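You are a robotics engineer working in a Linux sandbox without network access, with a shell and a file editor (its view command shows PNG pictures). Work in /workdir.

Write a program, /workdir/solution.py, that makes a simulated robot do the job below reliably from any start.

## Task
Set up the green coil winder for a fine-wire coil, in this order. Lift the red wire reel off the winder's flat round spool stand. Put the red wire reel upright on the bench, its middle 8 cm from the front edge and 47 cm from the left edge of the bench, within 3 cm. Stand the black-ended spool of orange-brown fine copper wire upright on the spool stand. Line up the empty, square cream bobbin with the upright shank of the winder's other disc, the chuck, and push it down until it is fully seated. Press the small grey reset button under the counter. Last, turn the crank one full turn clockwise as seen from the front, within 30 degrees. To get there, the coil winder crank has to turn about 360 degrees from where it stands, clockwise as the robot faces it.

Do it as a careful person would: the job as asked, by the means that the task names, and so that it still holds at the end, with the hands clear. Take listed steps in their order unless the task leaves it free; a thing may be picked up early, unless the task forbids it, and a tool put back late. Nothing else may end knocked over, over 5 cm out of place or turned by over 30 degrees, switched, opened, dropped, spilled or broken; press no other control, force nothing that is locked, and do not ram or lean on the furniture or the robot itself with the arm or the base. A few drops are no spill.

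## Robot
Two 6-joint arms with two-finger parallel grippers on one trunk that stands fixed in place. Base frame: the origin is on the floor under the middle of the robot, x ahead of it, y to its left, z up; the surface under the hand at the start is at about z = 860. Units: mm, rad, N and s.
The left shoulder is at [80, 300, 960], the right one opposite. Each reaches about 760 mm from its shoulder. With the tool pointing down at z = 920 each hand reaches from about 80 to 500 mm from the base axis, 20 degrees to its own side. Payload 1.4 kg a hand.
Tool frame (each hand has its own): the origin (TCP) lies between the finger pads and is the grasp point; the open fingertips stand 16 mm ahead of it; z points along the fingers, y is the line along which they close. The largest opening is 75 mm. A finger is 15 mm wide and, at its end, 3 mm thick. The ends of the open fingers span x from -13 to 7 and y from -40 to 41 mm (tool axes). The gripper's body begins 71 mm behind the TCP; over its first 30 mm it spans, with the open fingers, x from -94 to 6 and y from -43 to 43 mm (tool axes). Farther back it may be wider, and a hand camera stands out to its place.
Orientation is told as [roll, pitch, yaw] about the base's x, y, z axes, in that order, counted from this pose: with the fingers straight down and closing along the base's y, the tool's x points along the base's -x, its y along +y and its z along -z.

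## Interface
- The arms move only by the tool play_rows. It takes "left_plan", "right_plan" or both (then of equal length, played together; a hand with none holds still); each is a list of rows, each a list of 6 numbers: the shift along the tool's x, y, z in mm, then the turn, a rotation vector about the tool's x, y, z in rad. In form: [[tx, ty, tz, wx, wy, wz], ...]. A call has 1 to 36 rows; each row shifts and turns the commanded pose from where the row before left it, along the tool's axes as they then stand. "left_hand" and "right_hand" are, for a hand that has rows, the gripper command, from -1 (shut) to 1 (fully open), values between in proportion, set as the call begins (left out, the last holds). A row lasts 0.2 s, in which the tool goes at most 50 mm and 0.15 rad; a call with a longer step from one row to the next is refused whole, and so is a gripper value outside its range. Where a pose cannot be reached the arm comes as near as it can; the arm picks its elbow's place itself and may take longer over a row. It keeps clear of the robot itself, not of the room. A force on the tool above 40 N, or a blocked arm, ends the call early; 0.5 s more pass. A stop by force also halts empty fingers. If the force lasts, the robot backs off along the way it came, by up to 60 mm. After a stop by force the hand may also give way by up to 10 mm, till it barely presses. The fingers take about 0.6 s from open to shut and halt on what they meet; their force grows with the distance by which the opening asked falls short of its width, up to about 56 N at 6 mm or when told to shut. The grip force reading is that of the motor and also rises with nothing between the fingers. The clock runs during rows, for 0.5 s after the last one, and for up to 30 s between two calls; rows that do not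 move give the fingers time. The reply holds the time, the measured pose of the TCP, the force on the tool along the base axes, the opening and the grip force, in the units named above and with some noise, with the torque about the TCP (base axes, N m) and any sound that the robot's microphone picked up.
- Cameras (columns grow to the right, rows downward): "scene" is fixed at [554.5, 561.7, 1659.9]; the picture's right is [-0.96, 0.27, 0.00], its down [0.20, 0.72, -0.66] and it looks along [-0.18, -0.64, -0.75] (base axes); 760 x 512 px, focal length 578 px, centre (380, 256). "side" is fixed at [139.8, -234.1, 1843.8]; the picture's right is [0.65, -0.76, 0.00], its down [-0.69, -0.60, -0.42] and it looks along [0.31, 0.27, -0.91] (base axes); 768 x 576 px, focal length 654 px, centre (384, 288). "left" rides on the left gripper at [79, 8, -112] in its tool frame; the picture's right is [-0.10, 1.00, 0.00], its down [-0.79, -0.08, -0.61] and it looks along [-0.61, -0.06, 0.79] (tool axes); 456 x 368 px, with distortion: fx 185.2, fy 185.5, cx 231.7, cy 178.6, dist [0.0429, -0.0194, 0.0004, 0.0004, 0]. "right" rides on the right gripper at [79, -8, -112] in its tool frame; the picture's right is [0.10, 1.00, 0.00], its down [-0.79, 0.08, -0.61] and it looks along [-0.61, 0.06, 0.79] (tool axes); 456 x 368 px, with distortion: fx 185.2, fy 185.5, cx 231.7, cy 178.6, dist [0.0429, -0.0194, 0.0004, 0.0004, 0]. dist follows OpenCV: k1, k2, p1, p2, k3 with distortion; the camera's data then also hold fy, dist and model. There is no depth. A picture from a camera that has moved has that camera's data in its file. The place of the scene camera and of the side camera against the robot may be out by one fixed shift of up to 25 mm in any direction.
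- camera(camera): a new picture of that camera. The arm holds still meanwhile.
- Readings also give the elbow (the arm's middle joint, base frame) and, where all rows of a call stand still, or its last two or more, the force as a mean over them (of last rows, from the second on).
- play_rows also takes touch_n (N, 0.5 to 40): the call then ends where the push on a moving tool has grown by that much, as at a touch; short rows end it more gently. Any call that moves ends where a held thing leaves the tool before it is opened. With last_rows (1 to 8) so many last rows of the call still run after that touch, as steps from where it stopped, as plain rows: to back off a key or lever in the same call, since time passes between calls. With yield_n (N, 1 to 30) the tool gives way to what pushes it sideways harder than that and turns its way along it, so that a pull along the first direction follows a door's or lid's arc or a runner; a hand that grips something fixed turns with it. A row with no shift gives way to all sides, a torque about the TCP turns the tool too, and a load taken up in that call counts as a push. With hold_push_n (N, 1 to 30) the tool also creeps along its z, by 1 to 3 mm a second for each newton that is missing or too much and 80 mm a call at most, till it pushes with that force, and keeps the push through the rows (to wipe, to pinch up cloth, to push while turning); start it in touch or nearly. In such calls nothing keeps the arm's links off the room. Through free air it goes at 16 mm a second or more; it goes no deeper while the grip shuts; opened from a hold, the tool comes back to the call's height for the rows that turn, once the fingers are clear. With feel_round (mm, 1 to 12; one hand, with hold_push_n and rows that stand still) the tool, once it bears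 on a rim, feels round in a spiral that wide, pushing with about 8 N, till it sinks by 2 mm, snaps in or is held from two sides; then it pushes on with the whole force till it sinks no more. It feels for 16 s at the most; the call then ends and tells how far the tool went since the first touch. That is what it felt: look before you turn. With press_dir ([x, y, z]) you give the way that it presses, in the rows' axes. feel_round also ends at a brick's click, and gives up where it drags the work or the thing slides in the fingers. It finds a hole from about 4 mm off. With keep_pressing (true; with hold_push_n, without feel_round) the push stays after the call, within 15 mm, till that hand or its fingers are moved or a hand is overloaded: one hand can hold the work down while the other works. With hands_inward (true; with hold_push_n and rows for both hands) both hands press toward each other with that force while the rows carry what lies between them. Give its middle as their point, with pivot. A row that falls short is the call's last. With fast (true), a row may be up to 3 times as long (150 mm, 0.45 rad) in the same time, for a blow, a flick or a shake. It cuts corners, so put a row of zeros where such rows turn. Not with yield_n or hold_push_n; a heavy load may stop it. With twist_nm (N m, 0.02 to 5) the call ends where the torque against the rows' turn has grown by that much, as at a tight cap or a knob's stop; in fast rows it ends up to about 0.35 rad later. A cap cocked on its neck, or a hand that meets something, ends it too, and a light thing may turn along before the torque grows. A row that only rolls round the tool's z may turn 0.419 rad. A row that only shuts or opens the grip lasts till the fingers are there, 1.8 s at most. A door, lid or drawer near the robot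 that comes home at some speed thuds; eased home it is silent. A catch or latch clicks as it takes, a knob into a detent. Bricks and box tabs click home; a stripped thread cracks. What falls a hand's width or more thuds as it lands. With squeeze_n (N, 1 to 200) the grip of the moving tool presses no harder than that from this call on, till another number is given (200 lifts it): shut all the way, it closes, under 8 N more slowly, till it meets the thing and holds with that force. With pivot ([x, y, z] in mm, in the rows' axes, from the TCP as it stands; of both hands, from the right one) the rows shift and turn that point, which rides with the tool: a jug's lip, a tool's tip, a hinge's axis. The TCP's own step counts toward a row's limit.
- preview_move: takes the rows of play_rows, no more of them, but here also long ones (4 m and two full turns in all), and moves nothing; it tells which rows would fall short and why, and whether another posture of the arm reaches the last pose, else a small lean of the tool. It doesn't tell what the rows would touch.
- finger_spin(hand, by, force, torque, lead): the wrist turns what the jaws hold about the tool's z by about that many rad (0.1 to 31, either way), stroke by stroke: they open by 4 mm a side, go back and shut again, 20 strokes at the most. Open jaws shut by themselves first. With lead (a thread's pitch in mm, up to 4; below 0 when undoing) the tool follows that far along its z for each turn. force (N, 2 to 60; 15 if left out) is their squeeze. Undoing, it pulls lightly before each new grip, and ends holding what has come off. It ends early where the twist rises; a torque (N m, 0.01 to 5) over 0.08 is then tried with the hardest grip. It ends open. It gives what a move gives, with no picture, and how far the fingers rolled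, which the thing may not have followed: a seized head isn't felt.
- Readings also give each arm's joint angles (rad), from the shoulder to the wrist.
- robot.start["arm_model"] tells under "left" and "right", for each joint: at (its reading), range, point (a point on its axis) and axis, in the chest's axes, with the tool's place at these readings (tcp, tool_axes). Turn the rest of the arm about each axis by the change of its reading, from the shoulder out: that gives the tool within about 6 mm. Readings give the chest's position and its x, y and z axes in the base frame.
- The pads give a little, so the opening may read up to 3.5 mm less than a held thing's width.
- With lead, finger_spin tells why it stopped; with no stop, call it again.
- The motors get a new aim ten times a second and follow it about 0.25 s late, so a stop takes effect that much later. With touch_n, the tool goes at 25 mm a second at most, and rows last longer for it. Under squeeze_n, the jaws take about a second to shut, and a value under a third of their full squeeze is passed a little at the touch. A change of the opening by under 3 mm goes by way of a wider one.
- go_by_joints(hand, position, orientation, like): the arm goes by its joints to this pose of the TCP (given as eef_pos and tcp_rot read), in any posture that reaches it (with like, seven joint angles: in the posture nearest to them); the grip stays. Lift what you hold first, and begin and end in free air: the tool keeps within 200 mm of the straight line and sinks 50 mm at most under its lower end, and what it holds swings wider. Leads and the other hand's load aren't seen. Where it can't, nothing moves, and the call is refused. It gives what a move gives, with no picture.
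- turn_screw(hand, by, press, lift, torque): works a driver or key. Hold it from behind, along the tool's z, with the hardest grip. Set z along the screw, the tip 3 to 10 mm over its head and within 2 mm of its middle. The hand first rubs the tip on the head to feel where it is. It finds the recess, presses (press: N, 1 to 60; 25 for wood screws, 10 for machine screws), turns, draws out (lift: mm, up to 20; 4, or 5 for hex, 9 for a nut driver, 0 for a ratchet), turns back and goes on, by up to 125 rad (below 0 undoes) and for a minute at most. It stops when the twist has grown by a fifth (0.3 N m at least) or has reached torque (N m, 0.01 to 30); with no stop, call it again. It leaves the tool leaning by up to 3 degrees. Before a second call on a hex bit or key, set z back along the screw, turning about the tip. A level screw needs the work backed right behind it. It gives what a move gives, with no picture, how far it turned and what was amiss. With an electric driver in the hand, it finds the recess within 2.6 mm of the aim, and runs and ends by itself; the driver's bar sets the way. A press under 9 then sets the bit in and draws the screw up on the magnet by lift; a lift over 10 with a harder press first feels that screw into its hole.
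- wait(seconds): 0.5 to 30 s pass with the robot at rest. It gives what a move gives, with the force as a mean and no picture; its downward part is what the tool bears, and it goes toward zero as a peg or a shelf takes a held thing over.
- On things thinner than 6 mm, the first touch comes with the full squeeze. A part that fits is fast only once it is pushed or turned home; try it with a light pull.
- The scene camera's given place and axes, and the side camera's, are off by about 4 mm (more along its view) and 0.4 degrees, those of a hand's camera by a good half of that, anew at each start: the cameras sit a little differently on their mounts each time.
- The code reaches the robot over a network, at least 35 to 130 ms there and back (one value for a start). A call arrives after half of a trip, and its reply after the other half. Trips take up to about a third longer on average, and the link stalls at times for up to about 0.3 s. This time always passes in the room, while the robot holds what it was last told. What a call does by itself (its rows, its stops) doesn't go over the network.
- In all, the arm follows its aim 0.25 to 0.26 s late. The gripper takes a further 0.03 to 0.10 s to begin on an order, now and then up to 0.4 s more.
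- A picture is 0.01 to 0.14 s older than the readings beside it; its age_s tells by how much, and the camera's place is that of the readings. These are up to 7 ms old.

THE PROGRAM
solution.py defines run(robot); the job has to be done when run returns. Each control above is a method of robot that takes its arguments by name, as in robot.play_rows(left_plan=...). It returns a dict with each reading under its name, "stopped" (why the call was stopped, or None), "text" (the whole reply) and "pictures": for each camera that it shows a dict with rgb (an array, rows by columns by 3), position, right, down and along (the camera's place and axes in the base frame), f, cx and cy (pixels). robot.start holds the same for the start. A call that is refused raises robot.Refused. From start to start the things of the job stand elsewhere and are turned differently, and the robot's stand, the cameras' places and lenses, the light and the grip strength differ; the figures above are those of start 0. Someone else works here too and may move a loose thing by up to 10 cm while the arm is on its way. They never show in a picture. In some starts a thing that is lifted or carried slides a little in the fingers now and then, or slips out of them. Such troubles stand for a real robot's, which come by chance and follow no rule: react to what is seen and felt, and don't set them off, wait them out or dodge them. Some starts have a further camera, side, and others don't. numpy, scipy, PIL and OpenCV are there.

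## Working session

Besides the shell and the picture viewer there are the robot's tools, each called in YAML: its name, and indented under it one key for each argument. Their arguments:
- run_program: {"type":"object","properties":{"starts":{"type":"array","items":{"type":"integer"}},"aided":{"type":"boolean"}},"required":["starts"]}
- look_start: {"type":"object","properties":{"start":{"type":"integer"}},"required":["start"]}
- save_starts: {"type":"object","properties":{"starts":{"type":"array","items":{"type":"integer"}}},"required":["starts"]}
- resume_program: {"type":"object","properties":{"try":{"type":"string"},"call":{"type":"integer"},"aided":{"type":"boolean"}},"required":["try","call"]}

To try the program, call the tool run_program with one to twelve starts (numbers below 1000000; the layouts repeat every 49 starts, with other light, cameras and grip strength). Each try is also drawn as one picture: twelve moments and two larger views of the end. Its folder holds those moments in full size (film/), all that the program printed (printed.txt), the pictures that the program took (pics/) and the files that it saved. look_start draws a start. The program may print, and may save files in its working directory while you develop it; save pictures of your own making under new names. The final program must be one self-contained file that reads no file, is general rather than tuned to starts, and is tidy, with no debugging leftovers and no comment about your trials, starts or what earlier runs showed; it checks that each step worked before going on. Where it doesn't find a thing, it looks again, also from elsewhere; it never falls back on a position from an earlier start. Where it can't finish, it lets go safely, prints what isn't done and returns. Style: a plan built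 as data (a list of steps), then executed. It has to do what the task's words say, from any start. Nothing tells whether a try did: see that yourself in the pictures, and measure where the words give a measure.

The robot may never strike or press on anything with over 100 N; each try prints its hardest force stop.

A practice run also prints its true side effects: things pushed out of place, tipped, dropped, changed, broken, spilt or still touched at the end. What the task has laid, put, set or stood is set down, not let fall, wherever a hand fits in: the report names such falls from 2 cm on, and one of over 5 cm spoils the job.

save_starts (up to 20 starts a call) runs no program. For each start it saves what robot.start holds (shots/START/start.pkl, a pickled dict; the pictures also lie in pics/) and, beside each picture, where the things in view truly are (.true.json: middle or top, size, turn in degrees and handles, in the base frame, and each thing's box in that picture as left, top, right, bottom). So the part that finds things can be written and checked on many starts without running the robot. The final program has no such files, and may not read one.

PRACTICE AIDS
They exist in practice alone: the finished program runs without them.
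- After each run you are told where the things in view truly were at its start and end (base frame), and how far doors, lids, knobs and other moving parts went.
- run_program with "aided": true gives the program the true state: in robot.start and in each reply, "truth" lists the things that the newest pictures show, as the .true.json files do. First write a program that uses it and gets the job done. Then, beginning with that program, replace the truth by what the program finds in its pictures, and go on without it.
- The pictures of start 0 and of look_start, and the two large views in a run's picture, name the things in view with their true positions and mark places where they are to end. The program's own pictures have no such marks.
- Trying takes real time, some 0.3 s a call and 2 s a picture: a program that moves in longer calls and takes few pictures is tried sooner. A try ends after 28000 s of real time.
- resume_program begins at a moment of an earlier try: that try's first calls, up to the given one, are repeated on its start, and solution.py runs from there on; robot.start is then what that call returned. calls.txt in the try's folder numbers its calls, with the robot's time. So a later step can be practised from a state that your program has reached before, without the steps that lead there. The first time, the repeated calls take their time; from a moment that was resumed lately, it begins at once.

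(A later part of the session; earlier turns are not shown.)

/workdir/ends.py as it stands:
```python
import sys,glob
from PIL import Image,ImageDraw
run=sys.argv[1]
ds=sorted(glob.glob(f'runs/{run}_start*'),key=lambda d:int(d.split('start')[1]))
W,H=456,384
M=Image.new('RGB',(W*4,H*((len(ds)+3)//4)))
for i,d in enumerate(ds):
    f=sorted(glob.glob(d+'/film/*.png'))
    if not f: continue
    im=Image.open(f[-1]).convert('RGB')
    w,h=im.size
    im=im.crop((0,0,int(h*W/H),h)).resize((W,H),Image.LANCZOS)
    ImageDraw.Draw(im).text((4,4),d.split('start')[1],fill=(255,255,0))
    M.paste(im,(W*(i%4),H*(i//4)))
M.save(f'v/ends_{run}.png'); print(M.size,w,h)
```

run_program:
  starts: [310,311,312,313,314,315,316,317,318,319,320,321]

```text
start 310: the program ran to its end; ended at 264 s after 146 calls; force stops 0; side effects: none; picture: runs/055_start310/film.png
truly, at the start (base frame, mm): insulated wire reel middle [630.0, -59.0, 1001.0], turned 120.0 degrees; fine copper wire spool middle [434.0, 168.0, 885.0], turned 168.0 degrees; winder spool stand top [610.0, -55.0, 984.0], turned -90.0 degrees; coil bobbin middle [641.0, 232.0, 882.0], turned -130.0 degrees; winder chuck top [590.0, 80.0, 987.0], turned -90.0 degrees; coil winder reset button middle [507.0, 85.0, 898.0], slid to -0.0 (shut 0.0, open 3.0); coil winder crank middle [475.0, -40.0, 899.0], turned to -0.0 degrees (shut 0.0, open 360.0); new field coil middle [461.0, -370.0, 876.0], turned -90.0 degrees; varnish tin middle [621.0, -370.0, 890.0], turned -90.0 degrees; varnish brush middle [561.0, -480.0, 867.0], turned -170.0 degrees; winding bench left drawer middle [584.0, -200.0, 743.0], slid to 0.0 (shut 0.0, open 386.0); coil winder spindle middle [590.0, 80.0, 986.0],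 turned to 0.0 degrees (shut 0.0, open 360.0)
truly, at the end (base frame, mm): insulated wire reel middle [457.0, -172.0, 877.0], turned 82.0 degrees; fine copper wire spool middle [614.0, -55.0, 1009.0], turned 160.0 degrees; winder spool stand top [610.0, -55.0, 984.0], turned -90.0 degrees; coil bobbin middle [591.0, 79.0, 1009.0], turned -70.0 degrees; winder chuck top [590.0, 80.0, 987.0], turned -71.0 degrees; coil winder reset button middle [507.0, 85.0, 898.0], slid to -0.0 (shut 0.0, open 3.0); coil winder crank middle [475.0, -38.0, 899.0], turned to 362.4 degrees (shut 0.0, open 360.0); new field coil middle [461.0, -370.0, 876.0], turned -90.0 degrees; varnish brush middle [561.0, -480.0, 867.0], turned -170.0 degrees; varnish tin middle [621.0, -370.0, 890.0], turned -90.0 degrees; coil winder spindle middle [590.0, 80.0, 986.0], turned to 2899.4 degrees (shut 0.0, open 360.0)
truly, parts that move: coil winder reset button slides from 0 (shut) to 3 (open) mm: -0 at the start, -0 to 3 on the way, -0 at the end; coil winder crank turns from 0 (shut) to 360 (open) degrees: -0 at the start, -0.1 to 362.4 on the way, 362.4 at the end; winding bench left drawer slides from 0 (shut) to 386 (open) mm: 0 at the start, 0 to 0 on the way, 0 at the end; coil winder spindle turns from 0 (shut) to 360 (open) degrees: 0 at the start, -0.5 to 2899.4 on the way, 2899.4 at the end
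The winder is set up.

start 311: the program ran to its end; ended at 274 s after 143 calls; force stops 0; side effects: none; picture: runs/055_start311/film.png
truly, at the start (base frame, mm): insulated wire reel middle [611.0, -36.0, 1001.0], turned 97.0 degrees; fine copper wire spool middle [427.0, 181.0, 885.0], turned 37.0 degrees; winder spool stand top [610.0, -55.0, 984.0], turned -90.0 degrees; coil bobbin middle [588.0, 219.0, 882.0], turned -61.0 degrees; winder chuck top [590.0, 80.0, 987.0], turned -90.0 degrees; coil winder reset button middle [507.0, 85.0, 898.0], slid to -0.0 (shut 0.0, open 3.0); coil winder crank middle [475.0, -40.0, 899.0], turned to -0.0 degrees (shut 0.0, open 360.0); new field coil middle [490.0, -331.0, 876.0], turned -90.0 degrees; varnish brush middle [590.0, -441.0, 867.0], turned -170.0 degrees; varnish tin middle [650.0, -331.0, 890.0], turned -90.0 degrees; winding bench left drawer middle [584.0, -200.0, 743.0], slid to 0.0 (shut 0.0, open 386.0); coil winder spindle middle [590.0, 80.0, 986.0], turned to 0.0 degrees (shut 0.0, open 360.0)
truly, at the end (base frame, mm): insulated wire reel middle [457.0, -171.0, 877.0], turned 89.0 degrees; fine copper wire spool middle [609.0, -55.0, 1009.0], turned 29.0 degrees; winder spool stand top [610.0, -55.0, 984.0], turned -90.0 degrees; coil bobbin middle [590.0, 81.0, 1009.0], turned 25.0 degrees; winder chuck top [590.0, 80.0, 987.0], turned -66.0 degrees; coil winder reset button middle [507.0, 85.0, 898.0], slid to -0.0 (shut 0.0, open 3.0); coil winder crank middle [475.0, -38.0, 899.0], turned to 363.0 degrees (shut 0.0, open 360.0); new field coil middle [490.0, -331.0, 876.0], turned -90.0 degrees; varnish brush middle [590.0, -441.0, 867.0], turned -170.0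 degrees; varnish tin middle [650.0, -331.0, 890.0], turned -90.0 degrees; coil winder spindle middle [590.0, 80.0, 986.0], turned to 2904.4 degrees (shut 0.0, open 360.0)
truly, parts that move: coil winder reset button slides from 0 (shut) to 3 (open) mm: -0 at the start, -0 to 3 on the way, -0 at the end; coil winder crank turns from 0 (shut) to 360 (open) degrees: -0 at the start, -0 to 363 on the way, 363 at the end; winding bench left drawer slides from 0 (shut) to 386 (open) mm: 0 at the start, 0 to 0 on the way, 0 at the end; coil winder spindle turns from 0 (shut) to 360 (open) degrees: 0 at the start, 0 to 2904.4 on the way, 2904.4 at the end
The winder is set up.

start 312: the program ran to its end; ended at 331 s after 182 calls; force stops 0; side effects: none; picture: runs/055_start312/film.png
truly, at the start (base frame, mm): insulated wire reel middle [591.0, -156.0, 1001.0], turned 174.0 degrees; fine copper wire spool middle [452.0, 66.0, 885.0], turned 146.0 degrees; winder spool stand top [610.0, -155.0, 984.0], turned -90.0 degrees; coil bobbin middle [680.0, 178.0, 882.0], turned -3.0 degrees; winder chuck top [590.0, -20.0, 987.0], turned -90.0 degrees; coil winder reset button middle [507.0, -15.0, 898.0], slid to -0.0 (shut 0.0, open 3.0); coil winder crank middle [475.0, -140.0, 899.0], turned to -0.0 degrees (shut 0.0, open 360.0); new field coil middle [457.0, -470.0, 876.0], turned -90.0 degrees; winding bench left drawer middle [584.0, -300.0, 743.0], slid to 0.0 (shut 0.0, open 386.0); varnish tin middle [617.0, -470.0, 890.0], turned -90.0 degrees; varnish brush middle [557.0, -580.0, 867.0], turned -170.0 degrees; coil winder spindle middle [590.0, -20.0, 986.0], turned to 0.0 degrees (shut 0.0, open 360.0)
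truly, at the end (base frame, mm): insulated wire reel middle [455.0, -267.0, 877.0], turned 173.0 degrees; fine copper wire spool middle [609.0, -156.0, 1009.0], turned 131.0 degrees; winder spool stand top [610.0, -155.0, 984.0], turned -90.0 degrees; coil bobbin middle [591.0, -19.0, 1009.0], turned 45.0 degrees; winder chuck top [590.0, -20.0, 987.0], turned -45.0 degrees; coil winder reset button middle [507.0, -15.0, 898.0], slid to -0.0 (shut 0.0, open 3.0); coil winder crank middle [475.0, -136.0, 900.0], turned to 365.7 degrees (shut 0.0, open 360.0); new field coil middle [457.0, -470.0, 876.0], turned -90.0 degrees; varnish tin middle [617.0, -470.0, 890.0], turned -90.0 degrees; varnish brush middle [557.0, -580.0, 867.0], turned -170.0 degrees; winding bench left drawer middle [584.0, -300.0, 743.0], slid to 0.0 (shut 0.0, open 386.0); coil winder spindle middle [590.0, -20.0, 986.0], turned to 2925.2 degrees (shut 0.0, open 360.0)
truly, parts that move: coil winder reset button slides from 0 (shut) to 3 (open) mm: -0 at the start, -0 to 3 on the way, -0 at the end; coil winder crank turns from 0 (shut) to 360 (open) degrees: -0 at the start, -0 to 365.7 on the way, 365.7 at the end; winding bench left drawer slides from 0 (shut) to 386 (open) mm: 0 at the start, 0 to 0 on the way, 0 at the end; coil winder spindle turns from 0 (shut) to 360 (open) degrees: 0 at the start, -0.1 to 2925.2 on the way, 2925.2 at the end
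The winder is set up.

start 313: the program ran to its end; ended at 284 s after 152 calls; force stops 0; side effects: none; picture: runs/055_start313/film.png
truly, at the start (base frame, mm): insulated wire reel middle [524.0, -106.0, 1001.0], turned -28.0 degrees; fine copper wire spool middle [375.0, 177.0, 885.0], turned -23.0 degrees; winder spool stand top [560.0, -105.0, 984.0], turned -90.0 degrees; coil bobbin middle [607.0, 224.0, 882.0], turned -61.0 degrees; winder chuck top [540.0, 30.0, 987.0], turned -90.0 degrees; coil winder reset button middle [457.0, 35.0, 898.0], slid to -0.0 (shut 0.0, open 3.0); coil winder crank middle [425.0, -90.0, 899.0], turned to -0.0 degrees (shut 0.0, open 360.0); new field coil middle [440.0, -374.0, 876.0], turned -90.0 degrees; winding bench left drawer middle [534.0, -250.0, 743.0], slid to 0.0 (shut 0.0, open 386.0); varnish brush middle [540.0, -484.0, 867.0], turned -170.0 degrees; varnish tin middle [600.0, -374.0, 890.0], turned -90.0 degrees; coil winder spindle middle [540.0, 30.0, 986.0], turned to 0.0 degrees (shut 0.0, open 360.0)
truly, at the end (base frame, mm): insulated wire reel middle [410.0, -217.0, 877.0], turned -33.0 degrees; winding bench top [660.0, -750.0, 860.0], turned -90.0 degrees; fine copper wire spool middle [558.0, -105.0, 1009.0], turned -37.0 degrees; winder spool stand top [560.0, -105.0, 984.0], turned -90.0 degrees; coil bobbin middle [542.0, 29.0, 1009.0], turned -82.0 degrees; winder chuck top [540.0, 30.0, 987.0], turned -82.0 degrees; coil winder reset button middle [457.0, 35.0, 898.0], slid to -0.0 (shut 0.0, open 3.0); coil winder crank middle [425.0, -89.0, 899.0], turned to 361.0 degrees (shut 0.0, open 360.0); new field coil middle [440.0, -374.0, 876.0], turned -90.0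 degrees; varnish brush middle [540.0, -484.0, 867.0], turned -170.0 degrees; varnish tin middle [600.0, -374.0, 890.0], turned -90.0 degrees; coil winder spindle middle [540.0, 30.0, 986.0], turned to 2888.2 degrees (shut 0.0, open 360.0); winding bench left drawer middle [534.0, -250.0, 743.0], slid to 0.0 (shut 0.0, open 386.0)
truly, parts that move: coil winder reset button slides from 0 (shut) to 3 (open) mm: -0 at the start, -0 to 3 on the way, -0 at the end; coil winder crank turns from 0 (shut) to 360 (open) degrees: -0 at the start, -0.2 to 361 on the way, 361 at the end; winding bench left drawer slides from 0 (shut) to 386 (open) mm: 0 at the start, 0 to 0 on the way, 0 at the end; coil winder spindle turns from 0 (shut) to 360 (open) degrees: 0 at the start, -1.3 to 2888.2 on the way, 2888.2 at the end
The winder is set up.

start 314: the program ran to its end; ended at 270 s after 144 calls; force stops 0; side effects: none; picture: runs/055_start314/film.png
truly, at the start (base frame, mm): insulated wire reel middle [594.0, -48.0, 1001.0], turned 130.0 degrees; fine copper wire spool middle [420.0, 251.0, 885.0], turned -11.0 degrees; winder spool stand top [610.0, -55.0, 984.0], turned -90.0 degrees; coil bobbin middle [652.0, 261.0, 882.0], turned -143.0 degrees; winder chuck top [590.0, 80.0, 987.0], turned -90.0 degrees; coil winder reset button middle [507.0, 85.0, 898.0], slid to -0.0 (shut 0.0, open 3.0); coil winder crank middle [475.0, -40.0, 899.0], turned to -0.0 degrees (shut 0.0, open 360.0); new field coil middle [524.0, -370.0, 876.0], turned -90.0 degrees; winding bench left drawer middle [584.0, -200.0, 743.0], slid to 0.0 (shut 0.0, open 386.0); varnish brush middle [624.0, -480.0, 867.0], turned -170.0 degrees; varnish tin middle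 [684.0, -370.0, 890.0], turned -90.0 degrees; coil winder spindle middle [590.0, 80.0, 986.0], turned to 0.0 degrees (shut 0.0, open 360.0)
truly, at the end (base frame, mm): insulated wire reel middle [459.0, -170.0, 877.0], turned 137.0 degrees; fine copper wire spool middle [608.0, -55.0, 1009.0], turned -33.0 degrees; winder spool stand top [610.0, -55.0, 984.0], turned -90.0 degrees; coil bobbin middle [591.0, 79.0, 1009.0], turned -89.0 degrees; winder chuck top [590.0, 80.0, 987.0], turned -84.0 degrees; coil winder reset button middle [507.0, 85.0, 898.0], slid to -0.0 (shut 0.0, open 3.0); coil winder crank middle [475.0, -40.0, 899.0], turned to 360.7 degrees (shut 0.0, open 360.0); new field coil middle [524.0, -370.0, 876.0], turned -90.0 degrees; coil winder spindle middle [590.0, 80.0, 986.0], turned to 2885.6 degrees (shut 0.0, open 360.0); varnish brush middle [624.0, -480.0, 867.0], turned -170.0 degrees
truly, parts that move: coil winder reset button slides from 0 (shut) to 3 (open) mm: -0 at the start, -0 to 3 on the way, -0 at the end; coil winder crank turns from 0 (shut) to 360 (open) degrees: -0 at the start, -0 to 360.7 on the way, 360.7 at the end; winding bench left drawer slides from 0 (shut) to 386 (open) mm: 0 at the start, 0 to 0 on the way, 0 at the end; coil winder spindle turns from 0 (shut) to 360 (open) degrees: 0 at the start, -0.2 to 2885.6 on the way, 2885.6 at the end
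The winder is set up.

start 315: the program ran to its end; ended at 268 s after 144 calls; force stops 0; side effects: none; picture: runs/055_start315/film.png
truly, at the start (base frame, mm): insulated wire reel middle [616.0, -139.0, 1001.0], turned -95.0 degrees; fine copper wire spool middle [436.0, 18.0, 885.0], turned 105.0 degrees; winder spool stand top [610.0, -155.0, 984.0], turned -90.0 degrees; coil bobbin middle [664.0, 168.0, 882.0], turned 160.0 degrees; winder chuck top [590.0, -20.0, 987.0], turned -90.0 degrees; coil winder reset button middle [507.0, -15.0, 898.0], slid to -0.0 (shut 0.0, open 3.0); coil winder crank middle [475.0, -140.0, 899.0], turned to -0.0 degrees (shut 0.0, open 360.0); new field coil middle [490.0, -422.0, 876.0], turned -90.0 degrees; winding bench left drawer middle [584.0, -300.0, 743.0], slid to 0.0 (shut 0.0, open 386.0); varnish tin middle [650.0, -422.0, 890.0], turned -90.0 degrees; varnish brush middle [590.0, -532.0, 867.0], turned -170.0 degrees; coil winder spindle middle [590.0, -20.0, 986.0], turned to 0.0 degrees (shut 0.0, open 360.0)
truly, at the end (base frame, mm): insulated wire reel middle [463.0, -270.0, 877.0], turned -102.0 degrees; fine copper wire spool middle [607.0, -156.0, 1009.0], turned 90.0 degrees; winder spool stand top [610.0, -155.0, 984.0], turned -90.0 degrees; coil bobbin middle [591.0, -21.0, 1009.0], turned -143.0 degrees; winder chuck top [590.0, -20.0, 987.0], turned -50.0 degrees; coil winder reset button middle [507.0, -15.0, 898.0], slid to -0.0 (shut 0.0, open 3.0); coil winder crank middle [475.0, -137.0, 899.0], turned to 365.0 degrees (shut 0.0, open 360.0); new field coil middle [490.0, -422.0, 876.0], turned -90.0 degrees; varnish brush middle [590.0, -532.0, 867.0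], turned -170.0 degrees; varnish tin middle [650.0, -422.0, 890.0], turned -90.0 degrees; blue component cabinet valves drawer middle [157.0, 753.0, 1021.0], slid to -0.0 (shut 0.0, open 125.0); blue component cabinet motors six volt drawer middle [157.0, 753.0, 1096.0], slid to -0.0 (shut 0.0, open 125.0); winding bench left drawer middle [584.0, -300.0, 743.0], slid to 0.0 (shut 0.0, open 386.0)
truly, parts that move: coil winder reset button slides from 0 (shut) to 3 (open) mm: -0 at the start, -0 to 3 on the way, -0 at the end; coil winder crank turns from 0 (shut) to 360 (open) degrees: -0 at the start, -0 to 365 on the way, 365 at the end; winding bench left drawer slides from 0 (shut) to 386 (open) mm: 0 at the start, 0 to 0 on the way, 0 at the end; coil winder spindle turns from 0 (shut) to 360 (open) degrees: 0 at the start, 0 to 2919.7 on the way, 2919.7 at the end; blue component cabinet valves drawer slides from 0 (shut) to 125 (open) mm: -0 at the start, -0 to -0 on the way, -0 at the end; blue component cabinet motors six volt drawer slides from 0 (shut) to 125 (open) mm: -0 at the start, -0 to -0 on the way, -0 at the end; blue component cabinet tuners drawer slides from 0 (shut) to 125 (open) mm: 0 at the start, 0 to 0 on the way, 0 at the end
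The winder is set up.

start 316: the program ran to its end; ended at 278 s after 145 calls; force stops 0; side effects: none; picture: runs/055_start316/film.png
truly, at the start (base frame, mm): insulated wire reel middle [613.0, -2.0, 1001.0], turned -32.0 degrees; fine copper wire spool middle [475.0, 154.0, 885.0], turned -129.0 degrees; winder spool stand top [610.0, -55.0, 984.0], turned -90.0 degrees; coil bobbin middle [581.0, 222.0, 882.0], turned 136.0 degrees; winder chuck top [590.0, 80.0, 987.0], turned -90.0 degrees; coil winder reset button middle [507.0, 85.0, 898.0], slid to -0.0 (shut 0.0, open 3.0); coil winder crank middle [475.0, -40.0, 899.0], turned to -0.0 degrees (shut 0.0, open 360.0); new field coil middle [490.0, -318.0, 876.0], turned -90.0 degrees; varnish brush middle [590.0, -428.0, 867.0], turned -170.0 degrees; varnish tin middle [650.0, -318.0, 890.0], turned -90.0 degrees; winding bench left drawer middle [584.0, -200.0, 743.0], slid to 0.0 (shut 0.0, open 386.0); coil winder spindle middle [590.0, 80.0, 986.0], turned to 0.0 degrees (shut 0.0, open 360.0)
truly, at the end (base frame, mm): insulated wire reel middle [453.0, -170.0, 877.0], turned -40.0 degrees; fine copper wire spool middle [610.0, -54.0, 1009.0], turned -136.0 degrees; winder spool stand top [610.0, -55.0, 984.0], turned -90.0 degrees; coil bobbin middle [590.0, 79.0, 1009.0], turned -177.0 degrees; winder chuck top [590.0, 80.0, 987.0], turned -84.0 degrees; coil winder reset button middle [507.0, 85.0, 898.0], slid to -0.0 (shut 0.0, open 3.0); coil winder crank middle [475.0, -40.0, 899.0], turned to 360.7 degrees (shut 0.0, open 360.0); new field coil middle [490.0, -318.0, 876.0], turned -90.0 degrees; varnish brush middle [590.0, -428.0, 867.0], turned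 -170.0 degrees; coil winder spindle middle [590.0, 80.0, 986.0], turned to 2885.6 degrees (shut 0.0, open 360.0); varnish tin middle [650.0, -318.0, 890.0], turned -90.0 degrees
truly, parts that move: coil winder reset button slides from 0 (shut) to 3 (open) mm: -0 at the start, -0 to 3 on the way, -0 at the end; coil winder crank turns from 0 (shut) to 360 (open) degrees: -0 at the start, -0.6 to 360.7 on the way, 360.7 at the end; winding bench left drawer slides from 0 (shut) to 386 (open) mm: 0 at the start, 0 to 0 on the way, 0 at the end; coil winder spindle turns from 0 (shut) to 360 (open) degrees: 0 at the start, -4.9 to 2885.6 on the way, 2885.6 at the end
The winder is set up.

start 317: the program ran to its end; ended at 273 s after 152 calls; force stops 0; side effects: none; picture: runs/055_start317/film.png
truly, at the start (base frame, mm): insulated wire reel middle [611.0, -35.0, 1001.0], turned 46.0 degrees; fine copper wire spool middle [475.0, 140.0, 885.0], turned 84.0 degrees; winder spool stand top [610.0, -55.0, 984.0], turned -90.0 degrees; coil bobbin middle [744.0, 205.0, 882.0], turned -128.0 degrees; winder chuck top [590.0, 80.0, 987.0], turned -90.0 degrees; coil winder reset button middle [507.0, 85.0, 898.0], slid to -0.0 (shut 0.0, open 3.0); coil winder crank middle [475.0, -40.0, 899.0], turned to -0.0 degrees (shut 0.0, open 360.0); new field coil middle [518.0, -370.0, 876.0], turned -90.0 degrees; winding bench left drawer middle [584.0, -200.0, 743.0], slid to 0.0 (shut 0.0, open 386.0); varnish brush middle [618.0, -480.0, 867.0], turned -170.0 degrees; varnish tin middle [678.0, -370.0, 890.0], turned -90.0 degrees; coil winder spindle middle [590.0, 80.0, 986.0], turned to 0.0 degrees (shut 0.0, open 360.0)
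truly, at the end (base frame, mm): insulated wire reel middle [465.0, -169.0, 877.0], turned 38.0 degrees; fine copper wire spool middle [609.0, -56.0, 1009.0], turned 85.0 degrees; winder spool stand top [610.0, -55.0, 984.0], turned -90.0 degrees; coil bobbin middle [591.0, 81.0, 1009.0], turned -43.0 degrees; winder chuck top [590.0, 80.0, 987.0], turned -43.0 degrees; coil winder reset button middle [507.0, 85.0, 898.0], slid to -0.0 (shut 0.0, open 3.0); coil winder crank middle [475.0, -36.0, 900.0], turned to 365.9 degrees (shut 0.0, open 360.0); new field coil middle [518.0, -370.0, 876.0], turned -90.0 degrees; varnish brush middle [618.0, -480.0, 867.0], turned -170.0 degrees; coil winder spindle middle [590.0, 80.0, 986.0], turned to 2927.4 degrees (shut 0.0, open 360.0); varnish tin middle [678.0, -370.0, 890.0], turned -90.0 degrees
truly, parts that move: coil winder reset button slides from 0 (shut) to 3 (open) mm: -0 at the start, -0 to 3 on the way, -0 at the end; coil winder crank turns from 0 (shut) to 360 (open) degrees: -0 at the start, -0.1 to 365.9 on the way, 365.9 at the end; winding bench left drawer slides from 0 (shut) to 386 (open) mm: 0 at the start, 0 to 0 on the way, 0 at the end; coil winder spindle turns from 0 (shut) to 360 (open) degrees: 0 at the start, -0.8 to 2927.4 on the way, 2927.4 at the end
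The winder is set up.

start 318: the program ran to its end; ended at 263 s after 144 calls; force stops 0; side effects: none; picture: runs/055_start318/film.png
truly, at the start (base frame, mm): insulated wire reel middle [569.0, -103.0, 1001.0], turned -81.0 degrees; fine copper wire spool middle [421.0, 53.0, 885.0], turned -28.0 degrees; winder spool stand top [560.0, -105.0, 984.0], turned -90.0 degrees; coil bobbin middle [555.0, 217.0, 882.0], turned -93.0 degrees; winder chuck top [540.0, 30.0, 987.0], turned -90.0 degrees; coil winder reset button middle [457.0, 35.0, 898.0], slid to -0.0 (shut 0.0, open 3.0); coil winder crank middle [425.0, -90.0, 899.0], turned to -0.0 degrees (shut 0.0, open 360.0); new field coil middle [440.0, -386.0, 876.0], turned -90.0 degrees; winding bench left drawer middle [534.0, -250.0, 743.0], slid to 0.0 (shut 0.0, open 386.0); varnish tin middle [600.0, -386.0, 890.0], turned -90.0 degrees; varnish brush middle [540.0, -496.0, 867.0], turned -170.0 degrees; coil winder spindle middle [540.0, 30.0, 986.0], turned to 0.0 degrees (shut 0.0, open 360.0)
truly, at the end (base frame, mm): insulated wire reel middle [413.0, -218.0, 877.0], turned -73.0 degrees; fine copper wire spool middle [560.0, -103.0, 1009.0], turned -35.0 degrees; winder spool stand top [560.0, -105.0, 984.0], turned -90.0 degrees; coil bobbin middle [541.0, 30.0, 1009.0], turned -66.0 degrees; winder chuck top [540.0, 30.0, 987.0], turned -68.0 degrees; coil winder reset button middle [457.0, 35.0, 898.0], slid to -0.0 (shut 0.0, open 3.0); coil winder crank middle [425.0, -88.0, 899.0], turned to 362.8 degrees (shut 0.0, open 360.0); new field coil middle [440.0, -386.0, 876.0], turned -90.0 degrees; varnish brush middle [540.0, -496.0, 867.0], turned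 -170.0 degrees; varnish tin middle [600.0, -386.0, 890.0], turned -90.0 degrees; coil winder spindle middle [540.0, 30.0, 986.0], turned to 2902.4 degrees (shut 0.0, open 360.0); winding bench left drawer middle [534.0, -250.0, 743.0], slid to 0.0 (shut 0.0, open 386.0)
truly, parts that move: coil winder reset button slides from 0 (shut) to 3 (open) mm: -0 at the start, -0 to 3 on the way, -0 at the end; coil winder crank turns from 0 (shut) to 360 (open) degrees: -0 at the start, -0.2 to 362.8 on the way, 362.8 at the end; winding bench left drawer slides from 0 (shut) to 386 (open) mm: 0 at the start, 0 to 0 on the way, 0 at the end; coil winder spindle turns from 0 (shut) to 360 (open) degrees: 0 at the start, -1.2 to 2902.4 on the way, 2902.4 at the end
The winder is set up.

start 319: the program ran to its end; ended at 365 s after 191 calls; force stops 0; side effects: none; picture: runs/055_start319/film.png
truly, at the start (base frame, mm): insulated wire reel middle [615.0, -17.0, 1001.0], turned 93.0 degrees; fine copper wire spool middle [438.0, 288.0, 885.0], turned -172.0 degrees; winder spool stand top [610.0, -5.0, 984.0], turned -90.0 degrees; coil bobbin middle [568.0, 293.0, 882.0], turned -97.0 degrees; winder chuck top [590.0, 130.0, 987.0], turned -90.0 degrees; coil winder reset button middle [507.0, 135.0, 898.0], slid to -0.0 (shut 0.0, open 3.0); coil winder crank middle [475.0, 10.0, 899.0], turned to -0.0 degrees (shut 0.0, open 360.0); new field coil middle [434.0, -320.0, 876.0], turned -90.0 degrees; varnish brush middle [534.0, -430.0, 867.0], turned -170.0 degrees; varnish tin middle [594.0, -320.0, 890.0], turned -90.0 degrees; coil winder spindle middle [590.0, 130.0, 986.0], turned to 0.0 degrees (shut 0.0, open 360.0); winding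 bench left drawer middle [584.0, -150.0, 743.0], slid to 0.0 (shut 0.0, open 386.0)
truly, at the end (base frame, mm): insulated wire reel middle [457.0, -124.0, 877.0], turned 90.0 degrees; fine copper wire spool middle [614.0, -4.0, 1009.0], turned 145.0 degrees; winder spool stand top [610.0, -5.0, 984.0], turned -90.0 degrees; coil bobbin middle [592.0, 129.0, 1009.0], turned -86.0 degrees; winder chuck top [590.0, 130.0, 987.0], turned -86.0 degrees; coil winder reset button middle [507.0, 135.0, 898.0], slid to -0.0 (shut 0.0, open 3.0); coil winder crank middle [475.0, 10.0, 899.0], turned to 360.5 degrees (shut 0.0, open 360.0); new field coil middle [434.0, -320.0, 876.0], turned -90.0 degrees; varnish brush middle [534.0, -430.0, 867.0], turned -170.0 degrees; varnish tin middle [594.0, -320.0, 890.0], turned -90.0 degrees; coil winder spindle middle [590.0, 130.0, 986.0], turned to 2883.9 degrees (shut 0.0, open 360.0)
truly, parts that move: coil winder reset button slides from 0 (shut) to 3 (open) mm: -0 at the start, -0 to 3 on the way, -0 at the end; coil winder crank turns from 0 (shut) to 360 (open) degrees: -0 at the start, -0.6 to 360.5 on the way, 360.5 at the end; coil winder spindle turns from 0 (shut) to 360 (open) degrees: 0 at the start, -4.8 to 2883.9 on the way, 2883.9 at the end; winding bench left drawer slides from 0 (shut) to 386 (open) mm: 0 at the start, 0 to 0 on the way, 0 at the end
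Trouble: the left arm was stopped: stopped in row 10 (left hand): the held thing left the tool; the commanded pose is now the measured one.
The winder is set up.

start 320: the program ran to its end; ended at 278 s after 146 calls; force stops 0; side effects: none; picture: runs/055_start320/film.png
truly, at the start (base frame, mm): insulated wire reel middle [616.0, -169.0, 1001.0], turned -129.0 degrees; fine copper wire spool middle [429.0, 151.0, 885.0], turned -19.0 degrees; winder spool stand top [610.0, -155.0, 984.0], turned -90.0 degrees; coil bobbin middle [569.0, 165.0, 882.0], turned -170.0 degrees; winder chuck top [590.0, -20.0, 987.0], turned -90.0 degrees; coil winder reset button middle [507.0, -15.0, 898.0], slid to -0.0 (shut 0.0, open 3.0); coil winder crank middle [475.0, -140.0, 899.0], turned to -0.0 degrees (shut 0.0, open 360.0); new field coil middle [518.0, -470.0, 876.0], turned -90.0 degrees; winding bench left drawer middle [584.0, -300.0, 743.0], slid to 0.0 (shut 0.0, open 386.0); varnish tin middle [678.0, -470.0, 890.0], turned -90.0 degrees; varnish brush middle [618.0, -580.0, 867.0], turned -170.0 degrees; coil winder spindle middle [590.0, -20.0, 986.0], turned to 0.0 degrees (shut 0.0, open 360.0)
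truly, at the end (base frame, mm): insulated wire reel middle [460.0, -269.0, 877.0], turned -132.0 degrees; fine copper wire spool middle [606.0, -155.0, 1009.0], turned -36.0 degrees; winder spool stand top [610.0, -155.0, 984.0], turned -90.0 degrees; coil bobbin middle [591.0, -19.0, 1009.0], turned -174.0 degrees; winder chuck top [590.0, -20.0, 987.0], turned -85.0 degrees; coil winder reset button middle [507.0, -15.0, 898.0], slid to -0.0 (shut 0.0, open 3.0); coil winder crank middle [475.0, -140.0, 899.0], turned to 360.6 degrees (shut 0.0, open 360.0); new field coil middle [518.0, -470.0, 876.0], turned -90.0 degrees; winding bench left drawer middle [584.0, -300.0, 743.0], slid to 0.0 (shut 0.0, open 386.0)
truly, parts that move: coil winder reset button slides from 0 (shut) to 3 (open) mm: -0 at the start, -0 to 3 on the way, -0 at the end; coil winder crank turns from 0 (shut) to 360 (open) degrees: -0 at the start, -0.3 to 360.6 on the way, 360.6 at the end; winding bench left drawer slides from 0 (shut) to 386 (open) mm: 0 at the start, 0 to 0 on the way, 0 at the end; coil winder spindle turns from 0 (shut) to 360 (open) degrees: 0 at the start, -2.5 to 2884.7 on the way, 2884.7 at the end
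The winder is set up.

start 321: the program ran to its end; ended at 272 s after 154 calls; force stops 0; side effects: none; picture: runs/055_start321/film.png
truly, at the start (base frame, mm): insulated wire reel middle [626.0, -108.0, 1001.0], turned 124.0 degrees; fine copper wire spool middle [444.0, 183.0, 885.0], turned -123.0 degrees; winder spool stand top [610.0, -105.0, 984.0], turned -90.0 degrees; coil bobbin middle [579.0, 166.0, 882.0], turned -136.0 degrees; winder chuck top [590.0, 30.0, 987.0], turned -90.0 degrees; coil winder reset button middle [507.0, 35.0, 898.0], slid to -0.0 (shut 0.0, open 3.0); coil winder crank middle [475.0, -90.0, 899.0], turned to -0.0 degrees (shut 0.0, open 360.0); new field coil middle [490.0, -386.0, 876.0], turned -90.0 degrees; winding bench left drawer middle [584.0, -250.0, 743.0], slid to 0.0 (shut 0.0, open 386.0); varnish tin middle [650.0, -386.0, 890.0], turned -90.0 degrees; varnish brush middle [590.0, -496.0, 867.0], turned -170.0 degrees; coil winder spindle middle [590.0, 30.0, 986.0], turned to 0.0 degrees (shut 0.0, open 360.0)
truly, at the end (base frame, mm): insulated wire reel middle [460.0, -219.0, 877.0], turned 79.0 degrees; fine copper wire spool middle [611.0, -104.0, 1009.0], turned -139.0 degrees; winder spool stand top [610.0, -105.0, 984.0], turned -90.0 degrees; coil bobbin middle [592.0, 30.0, 1009.0], turned -46.0 degrees; winder chuck top [590.0, 30.0, 987.0], turned -44.0 degrees; coil winder reset button middle [507.0, 35.0, 898.0], slid to -0.0 (shut 0.0, open 3.0); coil winder crank middle [475.0, -86.0, 900.0], turned to 365.7 degrees (shut 0.0, open 360.0); new field coil middle [490.0, -386.0, 876.0], turned -90.0 degrees; varnish brush middle [590.0, -496.0, 867.0], turned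 -170.0 degrees; varnish tin middle [650.0, -386.0, 890.0], turned -90.0 degrees; winding bench left drawer middle [584.0, -250.0, 743.0], slid to 0.0 (shut 0.0, open 386.0); coil winder spindle middle [590.0, 30.0, 986.0], turned to 2925.8 degrees (shut 0.0, open 360.0)
truly, parts that move: coil winder reset button slides from 0 (shut) to 3 (open) mm: -0 at the start, -0 to 3 on the way, -0 at the end; coil winder crank turns from 0 (shut) to 360 (open) degrees: -0 at the start, -0 to 365.7 on the way, 365.7 at the end; winding bench left drawer slides from 0 (shut) to 386 (open) mm: 0 at the start, 0 to 0 on the way, 0 at the end; coil winder spindle turns from 0 (shut) to 360 (open) degrees: 0 at the start, 0 to 2925.8 on the way, 2925.8 at the end
The winder is set up.
```

```bash
cd /workdir && python ends.py 055
```

```text
(1824, 1152) 640 400
```

View /workdir/v/ends_055.png

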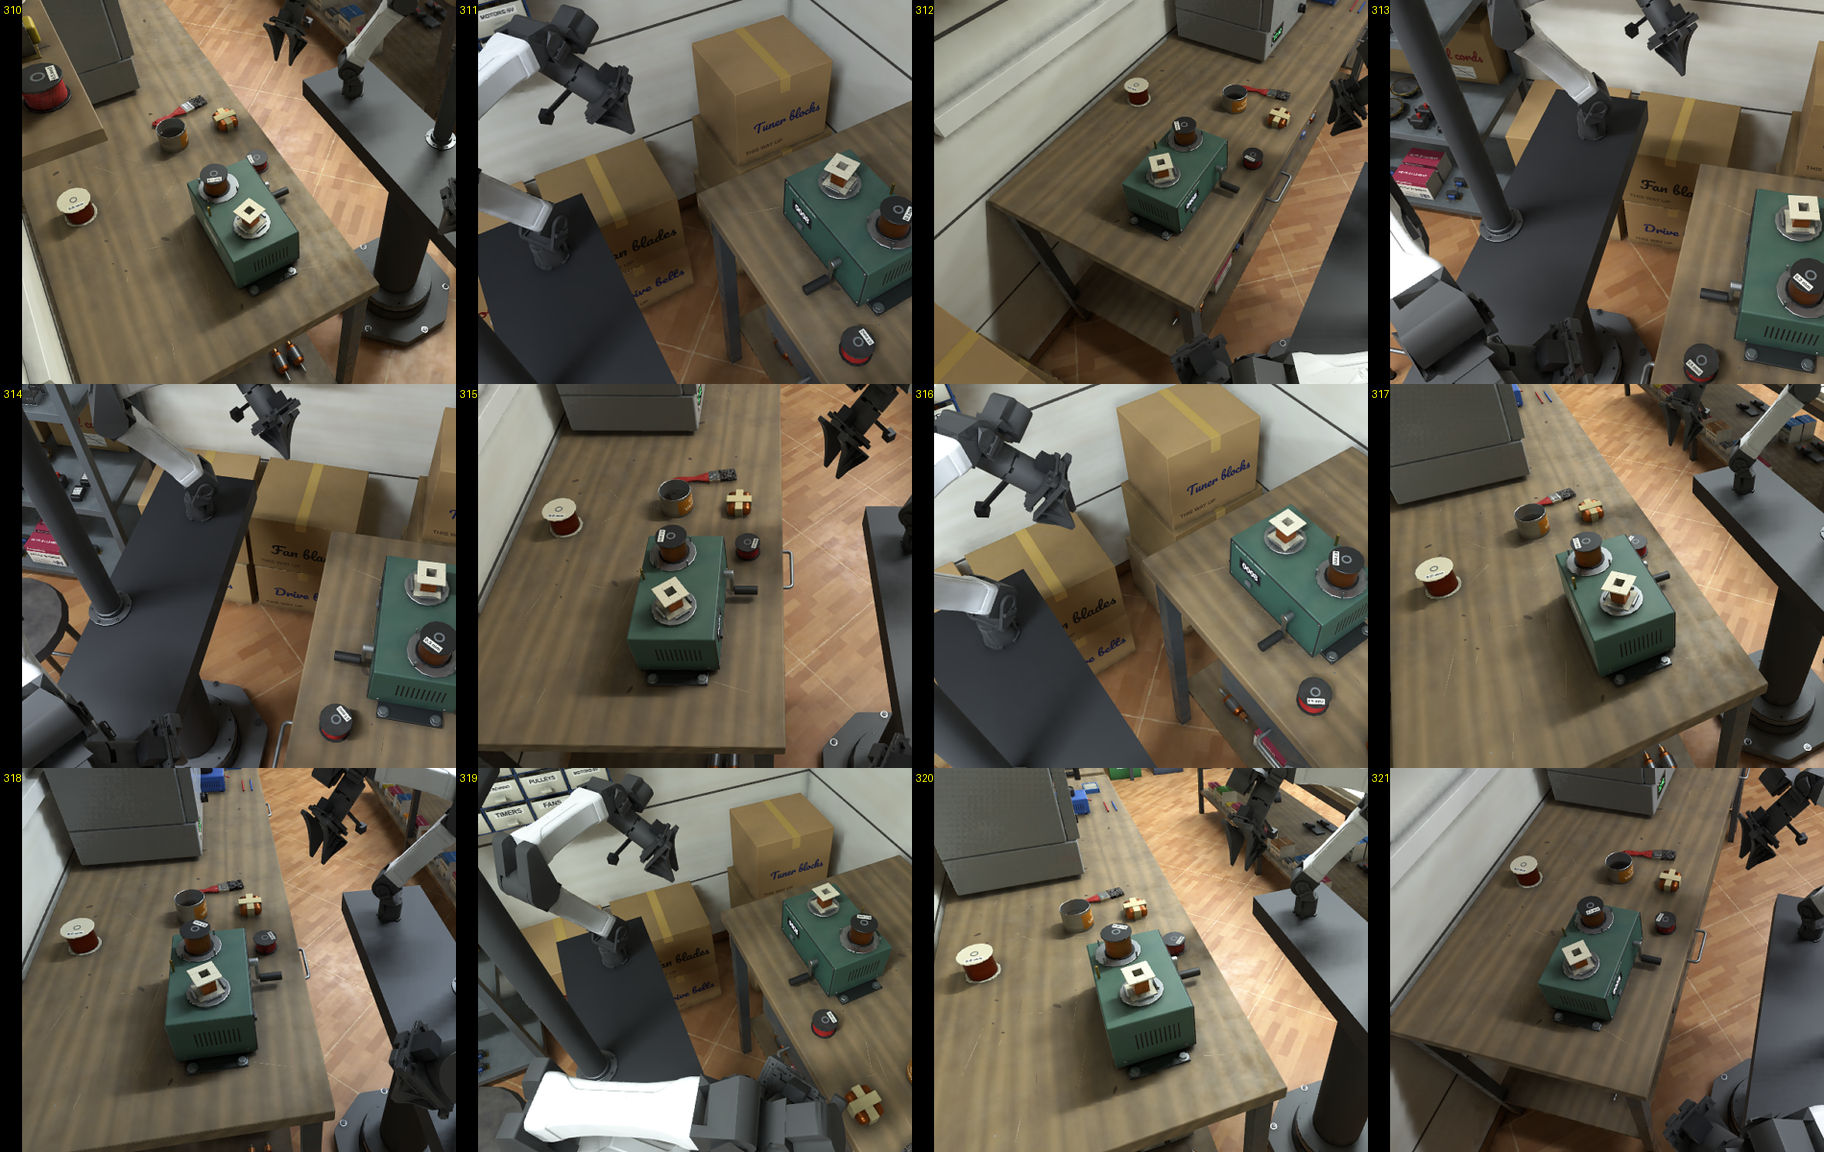

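View /workdir/runs/055_start319/film.png

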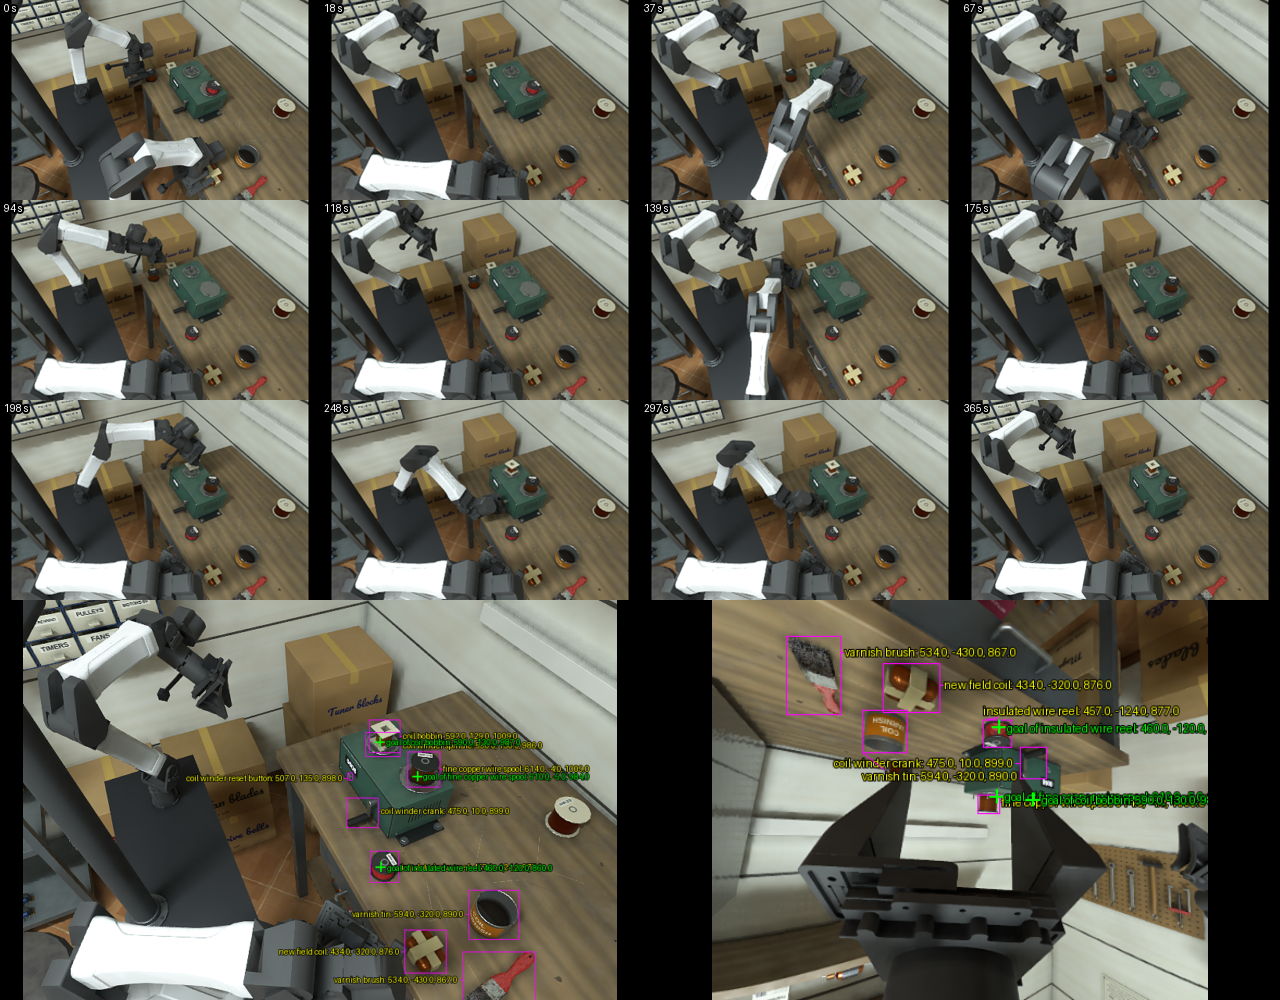

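```bash
cd /workdir && cmp solution.py runs/055_start321/solution.py && cmp solution.py runs/054_start300/solution.py && echo same; grep -nE "^(import|from) " solution.py; grep -nE "open\(|\.save\(|imwrite|pickle|np\.load|truth|TODO|debug|time\.sleep" solution.py; grep -niE "(#|\"\"\").*\b(trial|practice|earlier run|start [0-9]+)" solution.py; grep -n "print(" solution.py; python -m pyflakes solution.py 2>/dev/null; sed -n 1,16p solution.py; tail -62 solution.py
```

```text
same
8:import contextlib
9:import functools
10:import itertools
11:from dataclasses import dataclass, field
12:from typing import Callable
14:import cv2
15:import numpy as np
16:from scipy.spatial.transform import Rotation
1772:            print(f"Trouble: {trouble}.")
1782:            print("Not done: " + "; ".join(left.what for left in PLAN[index:]) + ".")
1784:    print("The winder is set up.")
"""Set up the coil winder: reel off the stand, spool on it, bobbin on the chuck, reset, one turn of the crank.

The job is the list PLAN at the end. Things are found by fitting their known shapes to the edges in the
pictures. All places are reckoned from the winder, and each arm learns its own error by looking at it.
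Lengths are in mm, forces in N, and single angles in degrees.
"""

import contextlib
import functools
import itertools
from dataclasses import dataclass, field
from typing import Callable

import cv2
import numpy as np
from scipy.spatial.transform import Rotation

    # ---- after trouble

    def recover(self):
        """Free the hands from whatever went wrong. One that still has its thing keeps it; an empty one goes home."""
        for arm in self.arms:
            with contextlib.suppress(Trouble):
                self.check_grip(arm)
            if not self.at_home(arm):
                with contextlib.suppress(Trouble):
                    if not arm.held:
                        arm.bear(0 * UP)
                        arm.open_to(arm.width + 20)
                    self.back_off(arm)
                    if not arm.held:
                        arm.follow(self.room.route(arm, self.home(arm)))


# ---------------------------------------------------------------- the plan

@dataclass
class Step:
    """A part of the job. Its action checks its own work, and may be begun anew after any trouble."""

    what: str
    action: Callable
    arguments: tuple = ()
    tries: int = 10


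PLAN = [
    Step("find the coil winder", Cell.take_bearings, tries=3),
    Step("find the edges of the bench and the things", Cell.survey, tries=3),
    Step("put the red wire reel on the bench", Cell.put_on_bench, (REEL, 80, 470)),
    Step("stand the fine wire spool on the spool stand", Cell.put_on_stand, (SPOOL,)),
    Step("seat the bobbin on the chuck", Cell.seat_on_chuck, (BOBBIN,)),
    Step("press the reset button", Cell.press_reset, tries=4),
    Step("turn the crank one full turn clockwise", Cell.turn_crank, (360,)),
    Step("take the hands clear and see that all still holds", Cell.finish, tries=3),
]
GIVE_UP = Step("let go and take the hands clear", Cell.go_home, tries=3)


def carry_out(cell, step):
    for _ in range(step.tries):
        try:
            step.action(cell, *step.arguments)
            return True
        except Trouble as trouble:
            print(f"Trouble: {trouble}.")
            cell.recover()
    return False


def run(robot):
    cell = Cell(robot)
    for index, step in enumerate(PLAN):
        if not carry_out(cell, step):
            carry_out(cell, GIVE_UP)
            print("Not done: " + "; ".join(left.what for left in PLAN[index:]) + ".")
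            return
    print("The winder is set up.")
```

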